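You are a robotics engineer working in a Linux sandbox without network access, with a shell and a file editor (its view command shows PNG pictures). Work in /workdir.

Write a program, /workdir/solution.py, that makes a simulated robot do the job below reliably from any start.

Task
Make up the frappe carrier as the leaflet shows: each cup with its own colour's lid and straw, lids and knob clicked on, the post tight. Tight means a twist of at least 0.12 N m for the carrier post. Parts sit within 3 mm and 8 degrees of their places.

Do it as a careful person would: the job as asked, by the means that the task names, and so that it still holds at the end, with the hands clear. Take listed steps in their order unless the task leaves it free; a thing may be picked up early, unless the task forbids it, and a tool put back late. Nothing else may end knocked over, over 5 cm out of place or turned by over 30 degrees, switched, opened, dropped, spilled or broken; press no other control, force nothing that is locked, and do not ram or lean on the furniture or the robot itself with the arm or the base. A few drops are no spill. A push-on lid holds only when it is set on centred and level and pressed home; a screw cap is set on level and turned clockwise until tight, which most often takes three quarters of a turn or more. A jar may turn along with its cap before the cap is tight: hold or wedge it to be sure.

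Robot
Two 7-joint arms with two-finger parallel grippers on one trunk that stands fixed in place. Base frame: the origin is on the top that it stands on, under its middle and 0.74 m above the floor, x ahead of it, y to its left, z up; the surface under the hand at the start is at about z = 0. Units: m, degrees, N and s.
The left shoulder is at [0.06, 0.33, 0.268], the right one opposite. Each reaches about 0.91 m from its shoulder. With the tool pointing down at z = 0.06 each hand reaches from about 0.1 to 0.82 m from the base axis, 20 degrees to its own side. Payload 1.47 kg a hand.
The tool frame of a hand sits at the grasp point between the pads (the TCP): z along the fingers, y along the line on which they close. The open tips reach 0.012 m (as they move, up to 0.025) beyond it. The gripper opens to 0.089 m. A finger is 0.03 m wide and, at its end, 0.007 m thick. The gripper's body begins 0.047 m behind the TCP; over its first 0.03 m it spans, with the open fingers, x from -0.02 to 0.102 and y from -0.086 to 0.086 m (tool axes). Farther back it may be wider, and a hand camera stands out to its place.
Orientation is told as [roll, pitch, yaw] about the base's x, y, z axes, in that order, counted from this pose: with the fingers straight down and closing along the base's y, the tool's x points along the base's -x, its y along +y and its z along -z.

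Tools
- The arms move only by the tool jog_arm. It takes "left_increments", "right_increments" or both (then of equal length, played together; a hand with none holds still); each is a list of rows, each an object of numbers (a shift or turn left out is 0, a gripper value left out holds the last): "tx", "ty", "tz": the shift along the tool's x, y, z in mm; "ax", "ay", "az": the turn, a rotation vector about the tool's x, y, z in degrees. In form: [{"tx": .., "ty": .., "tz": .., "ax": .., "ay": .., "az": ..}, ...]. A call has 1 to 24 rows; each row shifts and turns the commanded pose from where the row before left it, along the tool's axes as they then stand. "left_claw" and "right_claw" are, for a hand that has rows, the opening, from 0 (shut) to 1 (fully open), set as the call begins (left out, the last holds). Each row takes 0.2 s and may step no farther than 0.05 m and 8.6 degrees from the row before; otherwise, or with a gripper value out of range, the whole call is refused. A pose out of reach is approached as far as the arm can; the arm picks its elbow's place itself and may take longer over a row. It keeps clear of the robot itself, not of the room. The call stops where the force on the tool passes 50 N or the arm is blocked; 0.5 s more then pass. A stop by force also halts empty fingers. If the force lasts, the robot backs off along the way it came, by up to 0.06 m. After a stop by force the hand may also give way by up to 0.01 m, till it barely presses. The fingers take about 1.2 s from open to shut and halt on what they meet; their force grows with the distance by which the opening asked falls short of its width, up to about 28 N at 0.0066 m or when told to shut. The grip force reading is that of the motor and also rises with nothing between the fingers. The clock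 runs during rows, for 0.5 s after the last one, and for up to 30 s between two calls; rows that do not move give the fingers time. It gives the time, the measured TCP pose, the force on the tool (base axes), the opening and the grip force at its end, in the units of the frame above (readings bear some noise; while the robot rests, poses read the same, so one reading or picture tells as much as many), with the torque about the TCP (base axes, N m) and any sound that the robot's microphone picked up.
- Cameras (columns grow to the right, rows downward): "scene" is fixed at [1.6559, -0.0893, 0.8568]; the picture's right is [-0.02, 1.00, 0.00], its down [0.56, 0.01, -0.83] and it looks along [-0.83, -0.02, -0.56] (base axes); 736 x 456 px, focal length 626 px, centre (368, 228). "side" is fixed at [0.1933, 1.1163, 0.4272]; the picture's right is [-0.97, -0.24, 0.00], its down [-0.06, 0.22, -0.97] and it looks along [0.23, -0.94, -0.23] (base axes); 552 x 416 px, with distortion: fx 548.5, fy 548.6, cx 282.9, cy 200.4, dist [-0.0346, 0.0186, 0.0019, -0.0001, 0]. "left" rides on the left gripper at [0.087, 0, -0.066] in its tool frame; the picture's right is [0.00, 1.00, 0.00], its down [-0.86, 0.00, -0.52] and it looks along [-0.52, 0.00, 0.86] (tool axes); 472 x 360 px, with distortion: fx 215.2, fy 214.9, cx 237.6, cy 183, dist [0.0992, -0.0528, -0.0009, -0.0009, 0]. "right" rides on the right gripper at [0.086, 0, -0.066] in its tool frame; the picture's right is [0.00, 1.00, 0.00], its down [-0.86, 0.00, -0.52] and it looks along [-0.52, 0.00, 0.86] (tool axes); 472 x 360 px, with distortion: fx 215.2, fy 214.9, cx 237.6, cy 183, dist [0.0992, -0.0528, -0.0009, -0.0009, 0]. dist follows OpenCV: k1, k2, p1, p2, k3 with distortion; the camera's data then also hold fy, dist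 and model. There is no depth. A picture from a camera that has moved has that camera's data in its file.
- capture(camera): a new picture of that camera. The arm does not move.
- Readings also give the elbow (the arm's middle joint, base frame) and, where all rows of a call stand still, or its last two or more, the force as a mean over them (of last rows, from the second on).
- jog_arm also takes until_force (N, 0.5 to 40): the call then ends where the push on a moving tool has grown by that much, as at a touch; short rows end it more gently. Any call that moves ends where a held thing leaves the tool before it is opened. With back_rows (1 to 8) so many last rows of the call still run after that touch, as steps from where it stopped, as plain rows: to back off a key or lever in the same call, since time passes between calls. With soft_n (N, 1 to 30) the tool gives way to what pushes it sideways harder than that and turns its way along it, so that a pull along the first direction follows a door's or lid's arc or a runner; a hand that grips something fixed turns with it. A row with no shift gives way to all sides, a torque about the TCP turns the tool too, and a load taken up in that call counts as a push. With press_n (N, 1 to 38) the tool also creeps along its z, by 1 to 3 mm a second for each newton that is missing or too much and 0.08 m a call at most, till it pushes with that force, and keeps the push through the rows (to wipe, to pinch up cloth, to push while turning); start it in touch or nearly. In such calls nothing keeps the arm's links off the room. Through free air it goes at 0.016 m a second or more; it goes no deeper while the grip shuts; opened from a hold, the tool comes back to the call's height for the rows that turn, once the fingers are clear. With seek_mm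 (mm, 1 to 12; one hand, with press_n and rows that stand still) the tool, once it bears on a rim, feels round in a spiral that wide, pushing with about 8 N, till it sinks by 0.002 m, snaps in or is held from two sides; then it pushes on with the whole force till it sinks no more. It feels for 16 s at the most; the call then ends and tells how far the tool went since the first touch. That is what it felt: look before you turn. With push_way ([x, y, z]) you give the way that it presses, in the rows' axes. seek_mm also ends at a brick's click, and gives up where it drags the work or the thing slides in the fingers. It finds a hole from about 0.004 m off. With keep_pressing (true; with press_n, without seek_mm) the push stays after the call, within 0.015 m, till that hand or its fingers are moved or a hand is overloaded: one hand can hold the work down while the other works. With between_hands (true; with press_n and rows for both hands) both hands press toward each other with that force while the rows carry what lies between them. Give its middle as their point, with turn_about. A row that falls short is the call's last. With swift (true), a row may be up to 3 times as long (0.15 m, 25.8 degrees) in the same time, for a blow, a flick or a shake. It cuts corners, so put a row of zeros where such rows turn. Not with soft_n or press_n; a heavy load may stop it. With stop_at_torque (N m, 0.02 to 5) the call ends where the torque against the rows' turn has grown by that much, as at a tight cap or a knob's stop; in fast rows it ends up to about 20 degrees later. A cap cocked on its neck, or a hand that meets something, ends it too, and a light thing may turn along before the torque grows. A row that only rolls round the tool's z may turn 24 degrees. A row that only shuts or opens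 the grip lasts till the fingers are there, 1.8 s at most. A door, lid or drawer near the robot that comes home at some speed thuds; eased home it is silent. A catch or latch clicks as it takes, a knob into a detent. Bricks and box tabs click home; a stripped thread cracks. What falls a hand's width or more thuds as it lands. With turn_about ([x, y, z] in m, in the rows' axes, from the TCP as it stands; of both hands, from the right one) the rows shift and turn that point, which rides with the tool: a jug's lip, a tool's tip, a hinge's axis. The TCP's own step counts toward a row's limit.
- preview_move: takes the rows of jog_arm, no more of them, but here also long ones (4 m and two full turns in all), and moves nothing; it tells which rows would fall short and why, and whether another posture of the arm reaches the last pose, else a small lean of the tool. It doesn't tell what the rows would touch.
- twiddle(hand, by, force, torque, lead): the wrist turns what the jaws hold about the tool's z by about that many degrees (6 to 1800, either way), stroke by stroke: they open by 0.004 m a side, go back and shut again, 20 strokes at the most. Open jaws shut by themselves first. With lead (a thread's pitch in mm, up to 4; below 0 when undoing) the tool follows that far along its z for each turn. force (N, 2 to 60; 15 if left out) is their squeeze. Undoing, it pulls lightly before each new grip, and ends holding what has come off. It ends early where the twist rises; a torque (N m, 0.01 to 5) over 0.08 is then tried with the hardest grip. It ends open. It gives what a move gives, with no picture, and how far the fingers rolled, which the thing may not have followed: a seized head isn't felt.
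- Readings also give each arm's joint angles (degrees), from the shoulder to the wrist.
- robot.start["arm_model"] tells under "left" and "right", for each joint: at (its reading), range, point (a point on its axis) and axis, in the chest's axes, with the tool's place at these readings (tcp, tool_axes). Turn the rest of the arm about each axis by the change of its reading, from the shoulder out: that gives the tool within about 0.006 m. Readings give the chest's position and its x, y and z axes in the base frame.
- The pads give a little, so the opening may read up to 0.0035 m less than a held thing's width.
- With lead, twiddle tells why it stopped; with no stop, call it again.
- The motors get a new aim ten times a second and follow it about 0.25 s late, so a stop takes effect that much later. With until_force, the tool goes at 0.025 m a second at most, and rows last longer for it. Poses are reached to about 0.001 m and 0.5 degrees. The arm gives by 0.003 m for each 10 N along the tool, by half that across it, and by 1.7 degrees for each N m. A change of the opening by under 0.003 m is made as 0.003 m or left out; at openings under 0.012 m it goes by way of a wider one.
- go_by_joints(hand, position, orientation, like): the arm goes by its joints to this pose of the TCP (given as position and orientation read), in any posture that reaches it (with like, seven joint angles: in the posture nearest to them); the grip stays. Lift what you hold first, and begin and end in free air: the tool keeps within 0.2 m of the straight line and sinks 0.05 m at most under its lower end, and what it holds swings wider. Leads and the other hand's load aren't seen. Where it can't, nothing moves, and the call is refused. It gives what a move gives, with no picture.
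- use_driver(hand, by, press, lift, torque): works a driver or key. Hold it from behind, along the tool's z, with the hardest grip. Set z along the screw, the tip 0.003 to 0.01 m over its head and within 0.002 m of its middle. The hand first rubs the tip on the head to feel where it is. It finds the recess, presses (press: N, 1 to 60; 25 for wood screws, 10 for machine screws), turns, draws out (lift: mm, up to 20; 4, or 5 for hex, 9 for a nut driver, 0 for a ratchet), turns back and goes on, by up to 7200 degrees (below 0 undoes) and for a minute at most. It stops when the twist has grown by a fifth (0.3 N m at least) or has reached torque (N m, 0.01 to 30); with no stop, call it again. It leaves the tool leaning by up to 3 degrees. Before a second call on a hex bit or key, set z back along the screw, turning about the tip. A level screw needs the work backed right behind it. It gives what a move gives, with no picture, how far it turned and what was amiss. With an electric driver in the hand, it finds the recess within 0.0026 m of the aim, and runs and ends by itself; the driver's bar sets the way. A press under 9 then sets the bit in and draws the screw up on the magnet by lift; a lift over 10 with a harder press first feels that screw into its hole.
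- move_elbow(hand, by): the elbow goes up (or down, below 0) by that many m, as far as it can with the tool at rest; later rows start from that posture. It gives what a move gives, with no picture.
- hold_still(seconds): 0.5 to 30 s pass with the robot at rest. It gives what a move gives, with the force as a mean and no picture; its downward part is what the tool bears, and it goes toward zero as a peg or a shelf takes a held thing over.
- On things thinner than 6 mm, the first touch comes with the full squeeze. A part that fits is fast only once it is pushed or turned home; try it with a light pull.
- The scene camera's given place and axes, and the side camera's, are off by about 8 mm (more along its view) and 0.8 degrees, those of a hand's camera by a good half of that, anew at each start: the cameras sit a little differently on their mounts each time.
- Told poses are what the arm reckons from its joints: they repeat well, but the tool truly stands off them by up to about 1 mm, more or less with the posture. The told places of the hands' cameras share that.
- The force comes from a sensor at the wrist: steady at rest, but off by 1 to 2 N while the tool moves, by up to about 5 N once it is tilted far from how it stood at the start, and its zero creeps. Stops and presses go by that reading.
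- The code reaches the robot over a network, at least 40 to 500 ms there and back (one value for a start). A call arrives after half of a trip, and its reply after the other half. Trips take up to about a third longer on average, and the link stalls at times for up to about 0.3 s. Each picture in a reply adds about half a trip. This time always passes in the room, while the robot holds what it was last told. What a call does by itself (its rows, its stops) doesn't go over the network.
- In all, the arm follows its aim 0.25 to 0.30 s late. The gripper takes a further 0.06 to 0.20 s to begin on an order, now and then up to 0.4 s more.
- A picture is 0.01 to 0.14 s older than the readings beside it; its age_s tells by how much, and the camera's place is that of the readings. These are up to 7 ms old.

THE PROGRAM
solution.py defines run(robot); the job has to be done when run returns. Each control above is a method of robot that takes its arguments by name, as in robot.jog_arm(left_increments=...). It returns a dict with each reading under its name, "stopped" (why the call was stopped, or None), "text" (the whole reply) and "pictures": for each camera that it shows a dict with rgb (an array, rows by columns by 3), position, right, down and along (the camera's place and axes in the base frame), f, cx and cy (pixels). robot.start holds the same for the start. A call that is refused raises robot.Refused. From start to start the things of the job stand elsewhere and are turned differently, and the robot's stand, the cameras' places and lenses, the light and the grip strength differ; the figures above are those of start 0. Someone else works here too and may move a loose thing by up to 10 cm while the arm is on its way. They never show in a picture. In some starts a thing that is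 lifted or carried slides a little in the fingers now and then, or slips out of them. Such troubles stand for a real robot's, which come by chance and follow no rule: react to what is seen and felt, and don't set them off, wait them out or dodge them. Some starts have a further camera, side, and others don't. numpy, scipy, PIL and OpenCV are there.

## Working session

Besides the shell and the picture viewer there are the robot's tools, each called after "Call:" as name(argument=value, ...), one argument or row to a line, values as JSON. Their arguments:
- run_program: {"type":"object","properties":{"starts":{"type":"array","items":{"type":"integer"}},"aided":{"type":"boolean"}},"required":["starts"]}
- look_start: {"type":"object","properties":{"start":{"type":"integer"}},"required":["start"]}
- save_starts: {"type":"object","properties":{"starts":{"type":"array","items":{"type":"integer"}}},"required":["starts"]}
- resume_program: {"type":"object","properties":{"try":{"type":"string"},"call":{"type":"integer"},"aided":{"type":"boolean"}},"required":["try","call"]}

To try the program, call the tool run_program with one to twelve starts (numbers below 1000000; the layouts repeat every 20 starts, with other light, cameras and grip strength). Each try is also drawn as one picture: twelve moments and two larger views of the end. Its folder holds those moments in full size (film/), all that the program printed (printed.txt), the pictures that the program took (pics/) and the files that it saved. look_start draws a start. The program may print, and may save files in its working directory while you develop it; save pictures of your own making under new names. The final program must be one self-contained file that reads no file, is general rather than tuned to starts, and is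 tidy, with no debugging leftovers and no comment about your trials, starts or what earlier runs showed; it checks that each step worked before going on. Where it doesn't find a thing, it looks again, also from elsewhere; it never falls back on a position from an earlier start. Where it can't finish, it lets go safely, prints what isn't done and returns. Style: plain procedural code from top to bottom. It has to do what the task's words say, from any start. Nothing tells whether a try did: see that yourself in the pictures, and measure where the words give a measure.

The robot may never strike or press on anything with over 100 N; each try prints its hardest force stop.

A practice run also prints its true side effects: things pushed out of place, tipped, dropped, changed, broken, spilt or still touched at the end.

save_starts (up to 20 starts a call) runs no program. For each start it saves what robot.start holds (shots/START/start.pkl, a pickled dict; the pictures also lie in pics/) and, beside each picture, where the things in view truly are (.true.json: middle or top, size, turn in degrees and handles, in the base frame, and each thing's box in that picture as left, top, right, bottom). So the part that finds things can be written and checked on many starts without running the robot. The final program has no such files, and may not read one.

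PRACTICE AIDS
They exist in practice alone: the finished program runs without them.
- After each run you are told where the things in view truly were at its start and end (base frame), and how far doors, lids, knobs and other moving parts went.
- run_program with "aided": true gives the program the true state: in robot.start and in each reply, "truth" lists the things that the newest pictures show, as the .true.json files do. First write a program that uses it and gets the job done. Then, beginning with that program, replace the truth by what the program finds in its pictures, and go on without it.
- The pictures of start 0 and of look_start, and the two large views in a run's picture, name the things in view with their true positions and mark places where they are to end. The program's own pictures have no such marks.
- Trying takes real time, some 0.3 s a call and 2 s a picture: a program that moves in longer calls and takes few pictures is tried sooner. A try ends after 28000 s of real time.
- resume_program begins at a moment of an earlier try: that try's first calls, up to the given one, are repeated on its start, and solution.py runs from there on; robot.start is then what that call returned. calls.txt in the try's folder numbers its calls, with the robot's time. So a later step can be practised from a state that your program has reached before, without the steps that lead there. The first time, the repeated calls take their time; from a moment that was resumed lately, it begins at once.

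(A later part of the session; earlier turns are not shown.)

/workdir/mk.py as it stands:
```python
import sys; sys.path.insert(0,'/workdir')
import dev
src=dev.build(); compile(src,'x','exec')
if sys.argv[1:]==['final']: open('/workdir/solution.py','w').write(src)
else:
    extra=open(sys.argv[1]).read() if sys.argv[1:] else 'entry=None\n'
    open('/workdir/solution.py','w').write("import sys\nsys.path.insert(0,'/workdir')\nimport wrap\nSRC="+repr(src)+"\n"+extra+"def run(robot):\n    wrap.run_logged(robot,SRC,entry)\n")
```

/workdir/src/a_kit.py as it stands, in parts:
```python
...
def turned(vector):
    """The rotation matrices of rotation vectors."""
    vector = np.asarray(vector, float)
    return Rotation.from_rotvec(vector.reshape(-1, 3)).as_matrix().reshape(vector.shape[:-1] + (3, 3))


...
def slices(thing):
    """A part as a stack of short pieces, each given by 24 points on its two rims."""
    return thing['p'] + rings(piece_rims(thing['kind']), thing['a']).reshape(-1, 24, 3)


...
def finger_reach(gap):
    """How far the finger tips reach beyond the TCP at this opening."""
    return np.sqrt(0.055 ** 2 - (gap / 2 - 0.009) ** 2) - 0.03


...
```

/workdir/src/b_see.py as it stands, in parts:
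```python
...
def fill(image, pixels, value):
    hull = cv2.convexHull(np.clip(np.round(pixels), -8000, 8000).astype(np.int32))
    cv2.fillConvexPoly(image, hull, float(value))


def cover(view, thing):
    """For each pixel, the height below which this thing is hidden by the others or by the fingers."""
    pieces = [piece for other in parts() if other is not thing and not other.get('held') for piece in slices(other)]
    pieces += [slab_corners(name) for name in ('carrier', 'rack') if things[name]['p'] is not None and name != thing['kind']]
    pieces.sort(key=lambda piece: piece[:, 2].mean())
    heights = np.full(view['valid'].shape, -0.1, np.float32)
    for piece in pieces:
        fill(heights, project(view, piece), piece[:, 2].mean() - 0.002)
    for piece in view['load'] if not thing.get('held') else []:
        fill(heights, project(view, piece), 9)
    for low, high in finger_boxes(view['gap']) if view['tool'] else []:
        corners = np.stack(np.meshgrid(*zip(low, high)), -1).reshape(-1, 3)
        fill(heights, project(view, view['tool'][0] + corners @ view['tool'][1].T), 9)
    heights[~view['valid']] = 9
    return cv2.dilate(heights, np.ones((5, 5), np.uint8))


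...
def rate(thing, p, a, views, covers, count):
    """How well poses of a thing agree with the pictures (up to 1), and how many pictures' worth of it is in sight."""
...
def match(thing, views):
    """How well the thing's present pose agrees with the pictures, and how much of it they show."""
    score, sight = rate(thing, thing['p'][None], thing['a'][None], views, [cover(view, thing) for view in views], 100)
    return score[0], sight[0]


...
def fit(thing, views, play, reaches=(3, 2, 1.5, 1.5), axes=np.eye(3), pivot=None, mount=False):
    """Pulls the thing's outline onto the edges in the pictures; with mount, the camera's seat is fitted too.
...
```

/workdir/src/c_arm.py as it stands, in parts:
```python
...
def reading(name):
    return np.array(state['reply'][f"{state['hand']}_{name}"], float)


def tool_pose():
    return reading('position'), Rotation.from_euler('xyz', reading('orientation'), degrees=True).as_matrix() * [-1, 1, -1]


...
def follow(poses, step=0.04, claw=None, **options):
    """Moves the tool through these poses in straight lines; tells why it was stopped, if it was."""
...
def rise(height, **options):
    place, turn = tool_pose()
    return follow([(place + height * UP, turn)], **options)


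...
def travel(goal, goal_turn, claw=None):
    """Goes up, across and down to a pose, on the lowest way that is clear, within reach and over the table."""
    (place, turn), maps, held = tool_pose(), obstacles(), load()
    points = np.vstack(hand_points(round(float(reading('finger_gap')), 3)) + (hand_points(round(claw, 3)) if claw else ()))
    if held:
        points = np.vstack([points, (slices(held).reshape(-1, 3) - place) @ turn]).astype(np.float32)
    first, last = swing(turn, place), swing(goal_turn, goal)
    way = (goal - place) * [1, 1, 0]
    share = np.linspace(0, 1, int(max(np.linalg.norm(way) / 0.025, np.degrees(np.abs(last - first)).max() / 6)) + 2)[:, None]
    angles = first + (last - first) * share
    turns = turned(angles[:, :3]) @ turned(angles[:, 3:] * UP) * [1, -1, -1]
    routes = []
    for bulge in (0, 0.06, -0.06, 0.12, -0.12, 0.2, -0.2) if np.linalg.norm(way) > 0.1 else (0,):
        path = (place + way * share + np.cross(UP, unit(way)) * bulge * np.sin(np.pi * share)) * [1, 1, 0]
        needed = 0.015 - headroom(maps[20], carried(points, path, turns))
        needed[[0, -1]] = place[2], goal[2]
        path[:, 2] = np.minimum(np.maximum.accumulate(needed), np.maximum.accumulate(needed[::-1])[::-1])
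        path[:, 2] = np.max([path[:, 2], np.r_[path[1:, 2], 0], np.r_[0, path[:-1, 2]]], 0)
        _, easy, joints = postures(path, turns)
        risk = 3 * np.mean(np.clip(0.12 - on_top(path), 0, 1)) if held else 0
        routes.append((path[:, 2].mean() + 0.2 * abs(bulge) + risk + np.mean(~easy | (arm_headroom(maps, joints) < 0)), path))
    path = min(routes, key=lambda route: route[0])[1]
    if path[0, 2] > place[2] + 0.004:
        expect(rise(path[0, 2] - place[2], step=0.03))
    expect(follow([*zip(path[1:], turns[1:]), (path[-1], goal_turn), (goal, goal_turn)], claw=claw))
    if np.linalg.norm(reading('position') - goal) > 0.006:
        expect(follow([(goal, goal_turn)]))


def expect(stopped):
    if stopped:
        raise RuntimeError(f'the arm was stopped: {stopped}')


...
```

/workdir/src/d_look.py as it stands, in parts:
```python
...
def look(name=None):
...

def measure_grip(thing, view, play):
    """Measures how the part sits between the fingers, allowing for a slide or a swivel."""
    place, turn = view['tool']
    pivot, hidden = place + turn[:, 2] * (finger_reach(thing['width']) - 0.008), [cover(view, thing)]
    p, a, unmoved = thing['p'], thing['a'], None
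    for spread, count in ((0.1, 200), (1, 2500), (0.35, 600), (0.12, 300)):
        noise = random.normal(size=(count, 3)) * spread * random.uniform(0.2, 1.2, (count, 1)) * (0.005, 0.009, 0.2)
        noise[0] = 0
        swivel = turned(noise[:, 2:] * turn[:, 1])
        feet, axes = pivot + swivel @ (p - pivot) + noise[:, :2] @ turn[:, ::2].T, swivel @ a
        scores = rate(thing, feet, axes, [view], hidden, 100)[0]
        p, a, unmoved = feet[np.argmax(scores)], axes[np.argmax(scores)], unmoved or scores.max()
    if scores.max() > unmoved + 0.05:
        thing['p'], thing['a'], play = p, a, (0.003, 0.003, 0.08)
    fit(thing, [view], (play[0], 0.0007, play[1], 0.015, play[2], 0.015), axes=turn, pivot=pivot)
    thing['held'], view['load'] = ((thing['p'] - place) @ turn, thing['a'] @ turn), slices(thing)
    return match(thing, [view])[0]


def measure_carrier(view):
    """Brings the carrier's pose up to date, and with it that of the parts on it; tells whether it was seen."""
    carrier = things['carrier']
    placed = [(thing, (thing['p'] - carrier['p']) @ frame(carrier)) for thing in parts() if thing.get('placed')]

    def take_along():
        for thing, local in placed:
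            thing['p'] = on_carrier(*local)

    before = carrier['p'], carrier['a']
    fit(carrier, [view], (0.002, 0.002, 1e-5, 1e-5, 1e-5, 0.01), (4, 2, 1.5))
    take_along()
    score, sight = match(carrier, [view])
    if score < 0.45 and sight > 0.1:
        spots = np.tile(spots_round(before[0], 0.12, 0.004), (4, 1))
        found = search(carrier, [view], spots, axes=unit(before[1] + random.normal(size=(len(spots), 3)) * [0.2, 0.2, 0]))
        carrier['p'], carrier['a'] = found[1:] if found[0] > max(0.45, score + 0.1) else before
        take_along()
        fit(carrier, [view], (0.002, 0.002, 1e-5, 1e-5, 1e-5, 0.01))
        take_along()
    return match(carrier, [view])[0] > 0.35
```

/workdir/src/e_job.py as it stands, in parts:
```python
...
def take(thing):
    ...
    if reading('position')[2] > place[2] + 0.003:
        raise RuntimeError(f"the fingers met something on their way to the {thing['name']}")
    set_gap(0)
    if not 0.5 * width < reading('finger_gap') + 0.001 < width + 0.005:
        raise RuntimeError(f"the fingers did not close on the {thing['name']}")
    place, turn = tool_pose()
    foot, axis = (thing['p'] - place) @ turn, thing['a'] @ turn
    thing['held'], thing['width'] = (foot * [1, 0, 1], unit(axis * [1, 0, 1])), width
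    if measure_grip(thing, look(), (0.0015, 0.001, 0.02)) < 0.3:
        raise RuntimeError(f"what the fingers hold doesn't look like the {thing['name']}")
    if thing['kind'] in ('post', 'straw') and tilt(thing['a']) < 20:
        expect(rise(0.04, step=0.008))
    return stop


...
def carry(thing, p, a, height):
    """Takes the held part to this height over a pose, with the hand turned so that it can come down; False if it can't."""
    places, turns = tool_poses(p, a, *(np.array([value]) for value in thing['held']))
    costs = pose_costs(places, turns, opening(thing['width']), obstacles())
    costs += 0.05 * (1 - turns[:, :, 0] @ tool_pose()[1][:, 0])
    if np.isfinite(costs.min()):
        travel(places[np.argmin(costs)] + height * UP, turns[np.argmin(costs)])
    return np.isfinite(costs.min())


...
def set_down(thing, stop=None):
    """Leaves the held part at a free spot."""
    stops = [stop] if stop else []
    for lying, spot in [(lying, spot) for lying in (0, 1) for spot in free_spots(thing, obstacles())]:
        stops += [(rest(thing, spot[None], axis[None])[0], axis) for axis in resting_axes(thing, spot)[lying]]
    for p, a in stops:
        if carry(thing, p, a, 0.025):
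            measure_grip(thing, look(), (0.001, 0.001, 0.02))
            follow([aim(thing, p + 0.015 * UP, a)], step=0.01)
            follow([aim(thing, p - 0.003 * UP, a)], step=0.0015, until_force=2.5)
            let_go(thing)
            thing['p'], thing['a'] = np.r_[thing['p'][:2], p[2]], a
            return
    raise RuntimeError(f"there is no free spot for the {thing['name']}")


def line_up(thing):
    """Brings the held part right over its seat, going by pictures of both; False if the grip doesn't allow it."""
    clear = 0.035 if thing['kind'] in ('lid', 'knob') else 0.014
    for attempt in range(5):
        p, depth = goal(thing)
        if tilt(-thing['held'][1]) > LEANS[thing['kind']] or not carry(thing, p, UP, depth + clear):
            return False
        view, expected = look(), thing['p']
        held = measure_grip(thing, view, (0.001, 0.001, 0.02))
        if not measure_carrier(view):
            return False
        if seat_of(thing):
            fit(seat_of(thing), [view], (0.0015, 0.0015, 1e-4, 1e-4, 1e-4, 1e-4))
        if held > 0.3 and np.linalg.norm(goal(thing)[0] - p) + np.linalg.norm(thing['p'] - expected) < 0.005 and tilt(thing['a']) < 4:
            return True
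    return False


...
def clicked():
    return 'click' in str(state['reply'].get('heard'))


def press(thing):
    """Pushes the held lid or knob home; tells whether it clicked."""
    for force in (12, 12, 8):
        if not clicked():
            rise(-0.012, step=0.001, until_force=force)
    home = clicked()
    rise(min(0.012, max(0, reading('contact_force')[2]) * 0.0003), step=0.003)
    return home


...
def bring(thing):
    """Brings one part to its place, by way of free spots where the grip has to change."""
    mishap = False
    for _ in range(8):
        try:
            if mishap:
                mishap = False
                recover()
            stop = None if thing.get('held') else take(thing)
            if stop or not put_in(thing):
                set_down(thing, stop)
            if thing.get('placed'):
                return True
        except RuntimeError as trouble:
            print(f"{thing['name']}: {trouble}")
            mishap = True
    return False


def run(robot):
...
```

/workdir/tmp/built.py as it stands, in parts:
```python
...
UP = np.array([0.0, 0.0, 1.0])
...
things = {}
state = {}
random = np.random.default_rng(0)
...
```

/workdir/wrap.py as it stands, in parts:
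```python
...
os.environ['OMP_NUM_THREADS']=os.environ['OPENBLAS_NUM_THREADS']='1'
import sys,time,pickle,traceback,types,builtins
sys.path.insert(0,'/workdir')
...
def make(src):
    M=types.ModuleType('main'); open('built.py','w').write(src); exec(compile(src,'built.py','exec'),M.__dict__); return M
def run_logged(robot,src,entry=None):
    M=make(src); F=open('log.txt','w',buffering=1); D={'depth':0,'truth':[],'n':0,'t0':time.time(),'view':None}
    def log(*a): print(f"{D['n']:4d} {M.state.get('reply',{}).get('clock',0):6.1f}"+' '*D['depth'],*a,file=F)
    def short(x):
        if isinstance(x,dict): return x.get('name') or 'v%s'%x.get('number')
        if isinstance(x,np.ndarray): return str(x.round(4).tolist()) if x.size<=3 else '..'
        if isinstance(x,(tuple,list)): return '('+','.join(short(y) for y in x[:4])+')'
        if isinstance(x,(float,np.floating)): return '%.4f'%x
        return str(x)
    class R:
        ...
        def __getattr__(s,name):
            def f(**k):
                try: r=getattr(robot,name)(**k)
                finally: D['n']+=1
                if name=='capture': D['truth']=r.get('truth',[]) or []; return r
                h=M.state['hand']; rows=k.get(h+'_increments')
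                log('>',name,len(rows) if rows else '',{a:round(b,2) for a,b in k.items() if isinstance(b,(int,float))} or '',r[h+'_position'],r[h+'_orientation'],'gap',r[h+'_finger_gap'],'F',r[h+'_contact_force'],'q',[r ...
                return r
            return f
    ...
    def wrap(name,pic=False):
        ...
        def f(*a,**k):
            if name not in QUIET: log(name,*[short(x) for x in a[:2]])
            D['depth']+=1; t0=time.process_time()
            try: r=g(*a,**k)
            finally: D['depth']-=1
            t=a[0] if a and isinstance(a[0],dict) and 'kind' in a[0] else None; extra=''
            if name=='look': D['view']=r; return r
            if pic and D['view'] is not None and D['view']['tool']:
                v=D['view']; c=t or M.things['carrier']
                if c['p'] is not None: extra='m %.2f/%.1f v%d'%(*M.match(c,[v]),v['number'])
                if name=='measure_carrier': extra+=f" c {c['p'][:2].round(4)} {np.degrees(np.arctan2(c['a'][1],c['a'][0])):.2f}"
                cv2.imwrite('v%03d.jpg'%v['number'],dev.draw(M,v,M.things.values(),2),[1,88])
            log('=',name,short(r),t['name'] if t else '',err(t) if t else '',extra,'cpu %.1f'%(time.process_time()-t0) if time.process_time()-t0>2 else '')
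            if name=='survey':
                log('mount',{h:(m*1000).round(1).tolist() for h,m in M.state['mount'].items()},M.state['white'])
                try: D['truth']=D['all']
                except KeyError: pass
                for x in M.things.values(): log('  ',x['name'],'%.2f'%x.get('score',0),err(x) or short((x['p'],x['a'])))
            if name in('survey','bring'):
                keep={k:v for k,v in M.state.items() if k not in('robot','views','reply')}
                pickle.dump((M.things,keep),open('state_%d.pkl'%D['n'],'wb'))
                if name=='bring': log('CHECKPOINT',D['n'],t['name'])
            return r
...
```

```bash
cd /workdir && cut -c1-240 runs/007_start3/log.txt | grep -v "adopt\|= find" | sed -n '/mount/,$p' | head -60; python3 -c "
import cv2,numpy as np
a=[cv2.imread('runs/007_start0/v%03d.jpg'%i) for i in (12,13,14)]+[cv2.imread('runs/007_start3/v012.jpg')]
cv2.imwrite('tmp/a.png',np.vstack([np.hstack(a[:2]),np.hstack(a[2:])]))"
```

```text
  31   75.2 mount {'left': [0.0, 0.0, 0.0, 0.0, 0.0, 0.0], 'right': [-0.5, 0.1, -1.6, 3.9, 1.3, -2.5], 'scene': [10.1, -2.9, 4.4, 1.8, 16.9, -0.0]} {'left': array([133., 122., 110.]), 'right': array([136.8054, 126.7856, 117.8917], dtype=flo
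  31   75.2    carrier 0.00 ([0.4707, -0.137, -0.0],[-0.7106, 0.7036, 0.0])
  31   75.2    mat 0.59 ([0.481, -0.1264, -0.0],[-0.7079, 0.7063, 0.0])
  31   75.2    leaflet 0.65 ([0.4499, -0.472, -0.0],[-0.7759, 0.6308, 0.0])
  31   75.2    rack 0.00 ([0.2234, 0.0673, 0.0],[-0.707, 0.7072, -0.0])
  31   75.2    red cup 0.77 p [ 0.6106 -0.2802  0.0075] tilt 0.0 ERR [ 0.6  0.8 -0.5] true tilt 0
  31   75.2    yellow cup 0.83 p [ 0.6534 -0.3548  0.0078] tilt 0.0 ERR [ 0.4  1.2 -0.2] true tilt 0
  31   75.2    green cup 0.81 p [ 0.5914 -0.4281  0.0076] tilt 0.0 ERR [ 1.4 -0.1 -0.4] true tilt 0
  31   75.2    blue cup 0.85 p [ 0.4973 -0.3519  0.008 ] tilt 0.0 ERR [ 1.3  0.1 -0. ] true tilt 0
  31   75.2    red lid 0.71 p [ 0.6564 -0.1257  0.0078] tilt 0.0
  31   75.2    yellow lid 0.73 p [ 0.7359 -0.2599  0.0077] tilt 0.0
  31   75.2    green lid 0.68 p [ 0.8402 -0.2749  0.0075] tilt 0.0
  31   75.2    blue lid 0.76 p [ 0.6708 -0.5092  0.0081] tilt 0.0
  31   75.2    red straw 0.71 p [0.2361 0.0545 0.0086] tilt 0.0 ERR [ 1.1  0.5 -1.4] true tilt 0
  31   75.2    yellow straw 0.63 p [0.2614 0.0291 0.0087] tilt 0.0 ERR [ 0.4  0.1 -1.3] true tilt 0
  31   75.2    green straw 0.68 p [0.2108 0.0801 0.0085] tilt 0.0 ERR [ 0.8  0.1 -1.5] true tilt 0
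  31   75.2    blue straw 0.69 p [0.1851 0.1054 0.0082] tilt 0.0 ERR [ 0.1  0.4 -1.8] true tilt 0
  31   75.2    sugar tin 0.67 p [0.3443 0.0029 0.0086] tilt 0.0 ERR [0.3 0.9 0.6] true tilt 0
  31   75.2    coffee tin 0.72 p [0.3302 0.1145 0.0088] tilt 0.0 ERR [0.2 0.5 0.8] true tilt 0
  31   75.2    knob 0.63 p [ 0.3114 -0.0464  0.0084] tilt 0.0 ERR [ 0.4  0.6 -0.1] true tilt 0
  31   75.2    post 0.66 p [ 0.2661 -0.0742  0.0081] tilt 0.0 ERR [ 1.1 -0.2  0.1] true tilt 0
  31   75.2    milk pot 1 0.74 p [0.4503 0.0583 0.0087] tilt 0.0 ERR [0.3 1.3 0.7] true tilt 0
  31   75.2    milk pot 2 0.73 p [ 0.3228 -0.1803  0.0083] tilt 0.0 ERR [ 0.8 -0.3  0.3] true tilt 0
  31   75.2    milk pot 3 0.74 p [0.1652 0.0374 0.0086] tilt 0.0 ERR [ 0.2 -0.6  0.6] true tilt 0
  31   75.2    milk pot 4 0.71 p [0.3375 0.2372 0.0083] tilt 0.0 ERR [-0.5  1.2  0.3] true tilt 0
  31   75.2 bring post
  31   75.2  take post
  31   75.2   = plan ([0.2661, -0.0742, 0.1451],..,0.0200,None) post p [ 0.2661 -0.0742  0.0081] tilt 0.0 ERR [ 1.1 -0.2  0.1] true tilt 0  
  32   75.2   > jog_arm 15 {'right_claw': 0.38} [0.1499, -0.1417, 0.2092] [6.9, -0.2, -58.3] gap 0.0337 F [-0.1, 0.2, 0.3] q [66, -65, 2, 166, -2, 73, -54]  
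  33  109.0   > jog_arm 15 {'right_claw': 0.38} [0.2656, -0.0746, 0.2045] [0.2, 0.1, -134.9] gap 0.0337 F [0.0, 0.0, -0.1] q [40, -27, 11, 146, 5, 60, 1]  
  34  112.6   = locate True post p [ 0.2658 -0.0735  0.008 ] tilt 0.0 ERR [ 0.8  0.5 -0. ] true tilt 0 m 0.69/1.0 v12 
  35  112.6   > jog_arm 1  [0.2651, -0.0735, 0.2005] [-0.3, -0.2, -134.8] gap 0.0337 F [0.1, 0.0, 0.0] q [40, -26, 11, 146, 6, 60, 1]  
  36  114.9   > jog_arm 9 {'until_force': 5} [0.2663, -0.0736, 0.1568] [0.2, 0.0, -134.8] gap 0.0337 F [0.0, 0.0, 0.0] q [39, -23, 12, 151, 6, 51, 2]  
  37  117.3   > jog_arm 4 {'until_force': 5} [0.2665, -0.0737, 0.1449] [0.2, 0.0, -134.3] gap 0.0337 F [0.0, 0.0, 0.2] q [39, -21, 12, 152, 6, 49, 1]  
  38  118.7   > jog_arm 1 {'right_claw': 0.0} [0.2666, -0.0736, 0.145] [0.2, 0.0, -134.3] gap 0.02 F [0.0, 0.1, 0.5] q [39, -21, 12, 152, 6, 49, 1]  
  39  120.2   = measure_grip 0.6871 post p [ 0.265  -0.0745  0.0335] tilt 0.8 held [ -1.7  -0.9 111.5] 0.7 ERR [-0.4 -1.5 25.5] true tilt 0 m 0.69/0.4 v13 
  40  120.2   > jog_arm 6  [0.2659, -0.0736, 0.1854] [0.2, 0.0, -134.3] gap 0.02 F [-0.2, 0.1, -0.9] q [39, -25, 11, 148, 6, 57, 1]  
  40  123.2  = take None post p [ 0.2643 -0.0745  0.0739] tilt 0.8 held [ -1.7  -0.9 111.5] 0.7 ERR [-1.1 -1.5 65.9] true tilt 0  cpu 4.8
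  40  123.2  put_in post
  40  123.2   line_up post
  41  123.2    > jog_arm 11  [0.4729, -0.1355, 0.1636] [-0.1, -1.0, -135.4] gap 0.02 F [-2.4, 1.3, 1.3] q [27, 2, -1, 125, 0, 53, -19]  
  42  126.3    = measure_grip 0.3770 post p [ 0.4611 -0.1453  0.0708] tilt 5.9 held [-13.7  -1.1  93. ] -4.8 ERR [ 2.9  2.5 43.4] true tilt 12 m 0.38/0.3 v14 
  42  126.3    = measure_carrier True   m 0.88/0.9 v14 c [ 0.4989 -0.1464] 138.21 
  43  126.3    > jog_arm 4  [0.5055, -0.1356, 0.1585] [-0.3, 5.8, -135.0] gap 0.0226 F [-2.6, 7.5, 17.6] q [25, 4, -2, 125, 4, 45, -25]  
  44  130.6    > jog_arm 1  [0.5069, -0.1408, 0.1542] [1.2, 5.7, -135.1] gap 0.0248 F [-0.3, 9.2, 26.1] q [25, 4, -2, 126, 2, 44, -24]  
  45  131.4    = measure_grip 0.2455 post p [ 0.4577 -0.1905  0.0733] tilt 42.1 held [-77.6  -1.1  73.5] -47.8 ERR [ 2.2 -4.2 26.5] true tilt 20 m 0.25/0.6 v15 
  45  131.4    = measure_carrier True   m 0.88/0.9 v15 c [ 0.4989 -0.147 ] 138.18 
  46  131.4    > jog_arm 13  [0.4908, -0.1582, 0.1445] [-3.0, 46.1, -76.7] gap 0.0252 F [-10.2, -1.3, 17.7] q [4, 14, -1, 120, 49, 69, -130]  
  47  136.7    > jog_arm 1  [0.5013, -0.1505, 0.1547] [4.0, 47.0, -72.3] gap 0.0196 F [-0.4, -2.1, 1.2] q [4, 13, 0, 121, 52, 67, -134]  
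  48  137.5    = measure_grip 0.6866 post p [ 0.5002 -0.1343  0.0384] tilt 4.3 held [-74.3  -2.5  90.9] -42.9 ERR [-2.   7.6 -0.8] true tilt 5 m 0.69/0.8 v16 
  48  137.5    = measure_carrier True   m 0.85/0.5 v16 c [ 0.5018 -0.1406] 137.72 
  49  137.5    > jog_arm 1  [0.5002, -0.1485, 0.1594] [4.0, 47.5, -72.1] gap 0.0196 F [-0.7, 0.8, 1.0] q [4, 12, 0, 121, 52, 68, -133]  
  50  140.3    > jog_arm 5  [0.5005, -0.1481, 0.1695] [2.1, 43.0, -88.6] gap 0.0196 F [-0.7, 1.0, 0.9] q [6, 4, 0, 130, 56, 55, -121]  
  51  141.9    = measure_grip 0.7087 post p [ 0.5002 -0.1417  0.0521] tilt 0.5 held [-75.4  -3.5  90.2] -43.3 ERR [-1.3  7.8 -1.9] true tilt 8 m 0.71/0.8 v17 
  51  141.9    = measure_carrier True   m 0.88/0.6 v17 c [ 0.5015 -0.139 ] 137.74 
  51  141.9   = line_up True post p [ 0.5002 -0.1417  0.0521] tilt 0.5 held [-75.4  -3.5  90.2] -43.3 ERR [-1.3  7.8 -1.9] true tilt 8  cpu 8.6
  51  141.9   lower post
  52  141.9    > jog_arm 1  [0.5015, -0.1459, 0.1649] [3.0, 43.3, -88.0] gap 0.0196 F [-0.6, 0.9, 1.1] q [6, 4, 1, 130, 57, 54, -123]  
  53  144.4    > jog_arm 4 {'until_force': 4} [0.5008, -0.146, 0.1594] [3.0, 43.3, -88.0] gap 0.0196 F [-0.6, 1.0, 1.2] q [6, 5, 1, 131, 58, 53, -124]  
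  54  145.8    > jog_arm 16 {'until_force': 3} [0.5013, -0.1461, 0.1446] [2.3, 43.5, -88.5] gap 0.0196 F [-0.8, 1.0, 2.4] q [6, 7, 1, 131, 59, 52, -125]  STOP stopped in row 15 (right hand): the force on the tool changed by as much as was a
```

View /workdir/tmp/a.png

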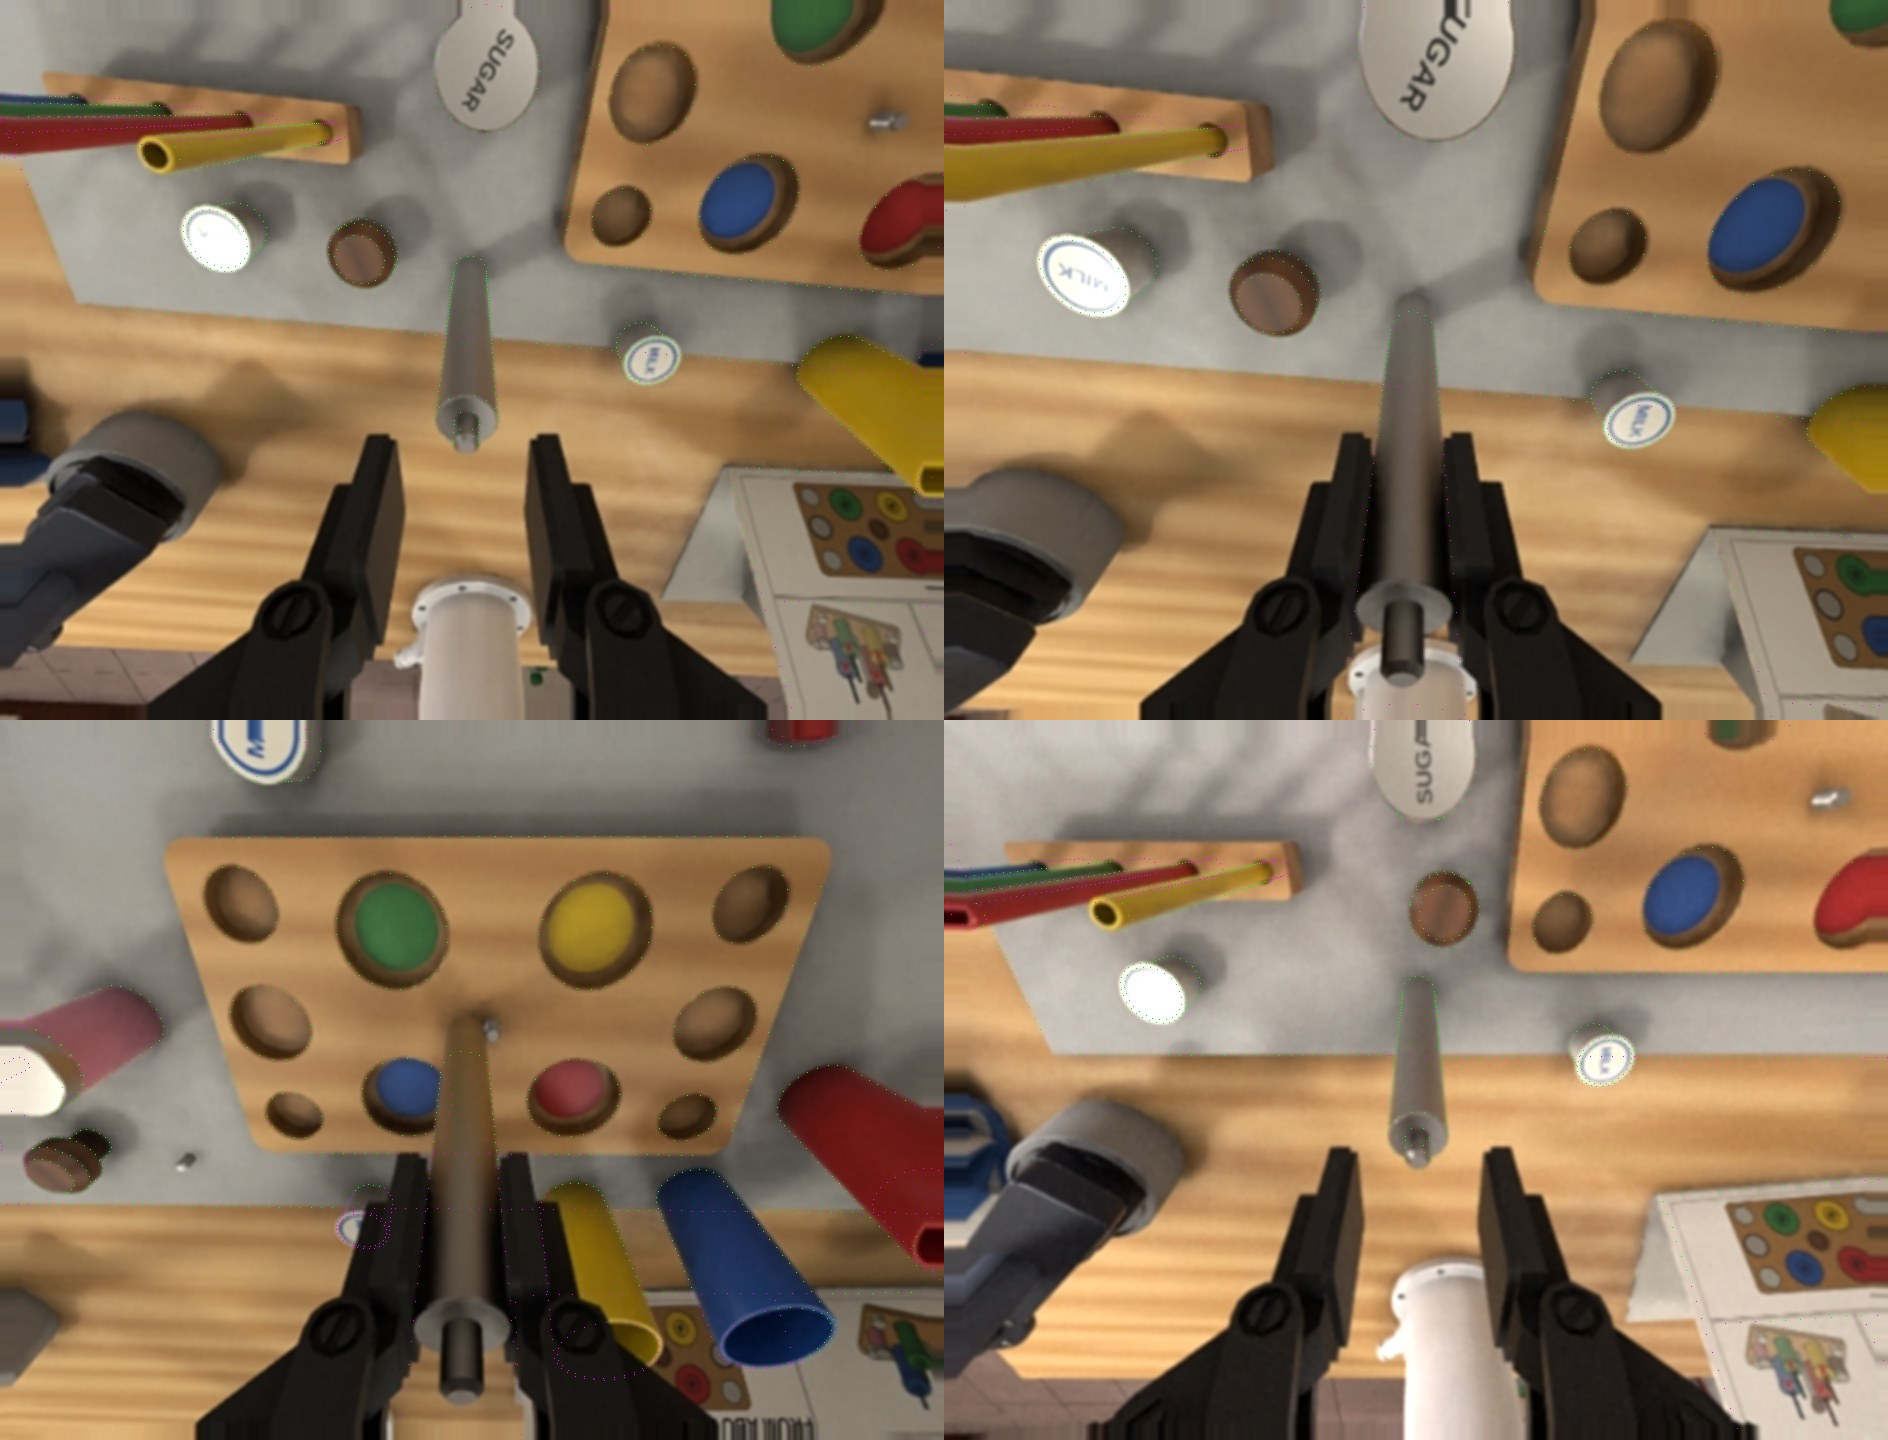

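```bash
cd /workdir && ls runs/007_start0 | head -40; sed -n 26,36p runs/007_start0/calls.txt | cut -c1-400; tail -1 runs/007_start0/log.txt; tail -1 runs/007_start3/log.txt; head -45 runs/007_start0/log.txt | cut -c1-200
```

```text
built.py
calls.txt
film
film.png
log.txt
pics
printed.txt
solution.py
state_33.pkl
state_85.pkl
v012.jpg
v013.jpg
v014.jpg
v015.jpg
v016.jpg
v017.jpg
v018.jpg
v019.jpg
v020.jpg
v021.jpg
v022.jpg
v023.jpg
26 76.7 s jog_arm
27 77.0 s capture
28 81.4 s jog_arm
29 84.6 s jog_arm
30 85.0 s capture
31 86.7 s jog_arm
32 87.8 s jog_arm
33 88.2 s capture
34 122.4 s jog_arm
35 122.7 s capture
36 125.1 s jog_arm
  85  213.4 END cpu 77 real 536
  97  284.4 END cpu 120 real 645
   1    0.0 > jog_arm 3  [0.3827, 0.0805, 0.3992] [0.0, 0.0, -0.1] gap 0.0887 F [-0.1, -0.1, -0.1] q [48, -12, -8, 102, -2, 90, -141]  
   2    1.9 > jog_arm 4  [0.4902, -0.3998, 0.4011] [0.1, -0.1, 0.0] gap 0.0887 F [0.1, -0.1, -0.4] q [96, -48, -62, 92, -44, 109, -153]  
   3    3.5 > jog_arm 1  [0.3827, 0.0806, 0.3997] [0.0, 0.1, -0.1] gap 0.0887 F [-0.1, -0.1, 0.0] q [48, -12, -8, 101, -2, 91, -141]  
   4    4.6 > go_by_joints   [0.2098, 0.5804, 0.4196] [0.0, 0.2, -122.6] gap 0.0887 F [0.0, -0.2, 0.1] q [-60, -33, 0, 115, 0, 98, -2]  
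   5    8.4 > go_by_joints   [0.3099, -0.2301, 0.4197] [0.0, -0.2, -157.0] gap 0.0887 F [-0.2, -0.1, -0.1] q [21, -36, 0, 117, 0, 100, -2]  
   5   12.4 survey
   6   12.4  look_at [0.5031, -0.1074, 0.0] 0.4000
   7   12.4   > jog_arm 14 {'right_claw': 1.0} [0.548, -0.1064, 0.3608] [0.1, 15.2, -179.8] gap 0.0887 F [-0.3, 0.1, 0.1] q [17, 0, 10, 99, -8, 67, 29]  
   8   19.0  = look_at v2    
   8   19.0  look_at [0.5016, -0.0975, 0.0] 0.3000
   9   19.0   > jog_arm 14 {'right_claw': 1.0} [0.4867, -0.0635, 0.2301] [13.6, 1.2, -115.4] gap 0.0887 F [-0.2, 0.2, -0.1] q [21, 1, 16, 118, -14, 54, -20]  
  10   26.6   > jog_arm 14 {'right_claw': 1.0} [0.42, -0.0163, 0.2308] [0.1, -14.9, -45.4] gap 0.0887 F [0.3, -0.1, -0.1] q [26, 2, 22, 115, -17, 65, -79]  
  11   30.2  = look_at v3    
  11   30.2  look_at [0.5016, -0.0975, 0.0] 0.3000
  12   30.2   > jog_arm 21 {'right_claw': 1.0} [0.448, -0.1172, 0.2298] [-1.6, 7.1, -171.2] gap 0.0887 F [-0.3, 0.1, 0.1] q [13, -11, 15, 130, 2, 53, 18]  
  13   36.3   > jog_arm 21 {'right_claw': 1.0} [0.4727, -0.2085, 0.2303] [-0.2, -15.0, 75.4] gap 0.0887 F [0.0, 0.1, -0.1] q [-2, -12, 12, 132, 20, 56, 104]  
  14   41.4  = look_at v4    
  14   41.4  look_at [0.5016, -0.0975, 0.0] 0.3000
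  15   41.4   > jog_arm 16 {'right_claw': 1.0} [0.5045, -0.0899, 0.2292] [1.0, -0.4, 170.9] gap 0.0887 F [-0.3, 0.0, 0.1] q [9, 8, 21, 108, -4, 66, 40]  
  16   46.4   > jog_arm 16 {'right_claw': 1.0} [0.5321, 0.0133, 0.2295] [-0.3, -14.8, -104.9] gap 0.0887 F [0.0, 0.2, 0.1] q [21, 38, 30, 66, -24, 94, -26]  
  17   50.4  = look_at v5    
  17   50.4  look_at [0.7123, -0.2849, -0.0] 0.3400
  18   50.4   > jog_arm 13 {'right_claw': 1.0} [0.6876, -0.1995, 0.2309] [-0.1, -0.3, -75.1] gap 0.0887 F [0.0, 0.2, -0.1] q [-7, 39, 32, 66, -20, 80, -83]  
  19   55.0  = look_at v6    
  19   55.0  look_at [0.7123, -0.2849, -0.0] 0.3400
  20   55.0   > jog_arm 18 {'right_claw': 1.0} [0.7021, -0.2943, 0.2309] [0.0, -0.1, 178.4] gap 0.0887 F [-0.2, 0.1, 0.0] q [-4, 37, 12, 65, -7, 78, 8]  
  21   60.5   > jog_arm 17 {'right_claw': 1.0} [0.7134, -0.3732, 0.2298] [0.0, -0.3, 89.9] gap 0.0887 F [0.0, 0.4, -0.1] q [-2, 40, -3, 60, 2, 80, 85]  
  22   64.8  = look_at v7    
  22   64.8  look_at [0.7123, -0.2849, -0.0] 0.3400
  23   64.8   > jog_arm 12 {'right_claw': 1.0} [0.5879, -0.3578, 0.2304] [-0.3, -15.0, 30.1] gap 0.0887 F [0.0, 0.1, -0.2] q [3, 3, -9, 117, 12, 48, 137]  
  24   69.0  = look_at v8    
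  24   69.0  look_at [0.3152, 0.11, -0.0] 0.3400
  25   69.0   > jog_arm 13 {'right_claw': 1.0} [0.4824, -0.1051, 0.2303] [-6.4, -1.4, 106.5] gap 0.0887 F [0.1, 0.0, 0.0] q [20, -3, 8, 122, 1, 55, 101]  
  26   73.5   > jog_arm 12 {'right_claw': 1.0} [0.4014, 0.0885, 0.2315] [-0.1, -0.1, 164.7] gap 0.0887 F [0.2, 0.1, -0.1] q [32, 14, 21, 100, -5, 67, 70]  
  27   76.7  = look_at v9    
  27   76.7  look_at [0.3152, 0.11, -0.0] 0.3400
  28   76.7   > jog_arm 14 {'right_claw': 1.0} [0.321, 0.1332, 0.2296] [0.1, 0.0, -114.1] gap 0.0887 F [0.0, 0.3, 0.0] q [31, 14, 33, 102, -8, 67, 0]  
  29   81.4   > jog_arm 14 {'right_claw': 1.0} [0.2547, 0.1698, 0.2298] [-0.3, 0.1, -47.9] gap 0.0887 F [0.2, 0.1, 0.2] q [31, 17, 43, 100, -12, 68, -55]  
  30   84.6  = look_at v10    
  30   84.6  look_at [0.3152, 0.11, -0.0] 0.3400
  31   84.6   > jog_arm 15 {'right_claw': 1.0} [0.2548, 0.1697, 0.2297] [-0.3, 0.1, -48.0] gap 0.0887 F [0.2, 0.0, 0.0] q [31, 17, 43, 100, -12, 68, -55]  
  32   86.7   > jog_arm 10  [0.2548, 0.1697, 0.2297] [-0.3, 0.1, -48.0] gap 0.0887 F [0.2, 0.1, 0.3] q [31, 17, 43, 100, -12, 68, -55]  
  33   87.8  = look_at v11    
  33   87.8  = adopt None red cup p [ 0.6153 -0.2842  0.0083] tilt 0.0 ERR [-0.7  0.8  0.3] true tilt 0  
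  33   87.8  = adopt None yellow cup p [ 0.4533 -0.2521  0.008 ] tilt 0.0 ERR [-0.7 -0.1  0. ] true tilt 0  
```

```bash
cd /workdir && ls runs/007_start0/pics | head -8; df -h . | tail -1; python3 - <<'E'
import re
def sub(f,a,b):
    s=open(f).read(); assert s.count(a)==1,(f,a,s.count(a)); open(f,'w').write(s.replace(a,b))
sub('src/b_see.py',"""        corners = np.stack(np.meshgrid(*zip(low, high)), -1).reshape(-1, 3)
        fill(""","""        corners = np.stack(np.meshgrid(*zip(low, high)), -1).reshape(-1, 3)
        if thing.get('held'):  # The pads' faces lie behind it.
            corners[:, 1] += np.sign(corners[:, 1]) * (0.002 + 0.15 * view['gap'] * (corners[:, 0] < 0))
        fill(""")
s=open('src/d_look.py').read()
a=s.index("def measure_grip"); b=s.index("def measure_carrier")
s=s[:a]+'''def measure_grip(thing, view):
    """Measures how the part sits between the fingers, allowing for a slide or a swivel."""
    place, turn = view['tool']
    pivot, hidden = place + turn[:, 2] * (finger_reach(thing['width']) - 0.008), [cover(view, thing)]
    slip = np.zeros(3)
    for spread, count in ((1, 2500), (0.35, 600), (0.12, 300)):
        slips = slip + random.normal(size=(count, 3)) * spread * np.r_[0, random.uniform(0, 1.3, count - 1)][:, None]
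        swivel = turned(0.2 * slips[:, 2:] * turn[:, 1])
        feet, axes = pivot + swivel @ (thing['p'] - pivot) + slips[:, :2] * (0.004, 0.008) @ turn[:, ::2].T, swivel @ thing['a']
        scores, sight = rate(thing, feet, axes, [view], hidden, 120)
        best = np.argmax(scores * sight / (sight + 0.2) - 0.06 * np.linalg.norm(slips, axis=1) ** 0.5)
        slip = slips[best]
    thing['p'], thing['a'] = feet[best], axes[best]
    fit(thing, [view], (0.001, 0.0005, 0.001, 0.01, 0.02, 0.01), axes=turn, pivot=pivot)
    thing['held'], view['load'] = ((thing['p'] - place) @ turn, thing['a'] @ turn), slices(thing)
    return match(thing, [view])[0]


'''+s[b:]
open('src/d_look.py','w').write(s)
f='src/e_job.py'
sub(f,"measure_grip(thing, look(), (0.0015, 0.001, 0.02))","measure_grip(thing, look())")
sub(f,"measure_grip(thing, look(), (0.001, 0.001, 0.02))","measure_grip(thing, look())")
sub(f,"measure_grip(thing, view, (0.001, 0.001, 0.02))","measure_grip(thing, view)")
sub(f,"""        travel(places[np.argmin(costs)] + height * UP, turns[np.argmin(costs)])
""","""        place, turn = places[np.argmin(costs)] + height * UP, turns[np.argmin(costs)]
        if np.linalg.norm(place - reading('position')) > 0.012 or np.trace(turn.T @ tool_pose()[1]) < 2.99:
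            travel(place + 0.025 * UP, turn)
        expect(follow([(place, turn)], step=0.005, until_force=5))
""")
sub(f,"""    for force in (12, 12, 8):
        if not clicked():
            rise(-0.012, step=0.001, until_force=force)
""","""    for force in (8, 14, 20, 28):
        if not clicked():
            rise(-0.014, step=0.001, until_force=force)
""")
sub('src/c_arm.py',"""    if np.linalg.norm(reading('position') - goal) > 0.006:
        expect(follow([(goal, goal_turn)]))
""","""    if np.linalg.norm(reading('position') - goal) > 0.006:
        raise RuntimeError('the arm fell short')
""")
f='wrap.py'
sub(f,"if name=='capture': D['truth']=r.get('truth',[]) or []; return r","if name=='capture': D['truth']=r.get('truth',[]) or []; return r\n                TX.write('%d %s\\n'%(D['n'],r['text'][:500].replace('\\n',' | ')))")
sub(f,"M=make(src);","M=make(src); TX=open('texts.txt','w',buffering=1); SN=[]; M.log=lambda *a: log(*a);")
sub(f,"            D['depth']+=1; t0","            if pic or name=='look_at': pre=copy.deepcopy((M.things,M.state['mount'],M.state['white'],M.state['fixtures']))\n            D['depth']+=1; t0")
sub(f,"                cv2.imwrite(","                SN.append(dict(what=name,name=c['name'],n=D['vn'],number=v['number'],hand=v['hand'],tool=v['tool'],gap=v['gap'],pre=pre,truth=D['truth'])); pickle.dump(SN,open('snaps.pkl','wb'))\n                cv2.imwrite(")
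sub(f,"D['view']=r; return r","D['view']=r; D['vn']=D['n']; return r")
sub(f,"import sys,time,","import copy,sys,time,")
E
cat > tmp/e1.py <<'E'
def entry(M,robot):
    import os
    s=int(os.getcwd().split('start')[-1])
    order={0:['post','knob','red cup','red lid','red straw'],3:['red cup','red lid','red straw','green cup','green lid','green straw'],9:['milk pot 1','milk pot 3','sugar tin','coffee tin','post'],
      11:['post','knob','milk pot 1','milk pot 4'],14:['blue cup','blue lid','blue straw','yellow cup','yellow lid'],16:['sugar tin','milk pot 2','yellow cup','yellow lid','yellow straw']}[s]
    bring=M.bring; done=[]
    def b(t):
        if not done:
            done.append(1)
            for n in order:
                if not bring(M.things[n]): break
        return False
    M.bring=b; M.run(robot)
E
sed -i 's/for _ in range(8):/for _ in range(3):/' src/e_job.py; python3 mk.py tmp/e1.py
```

```text
000_left.json
000_left.png
000_right.json
000_right.png
000_scene.json
000_scene.png
000_side.json
000_side.png
/dev/vda        252G  1.8G   80G   3% /
```

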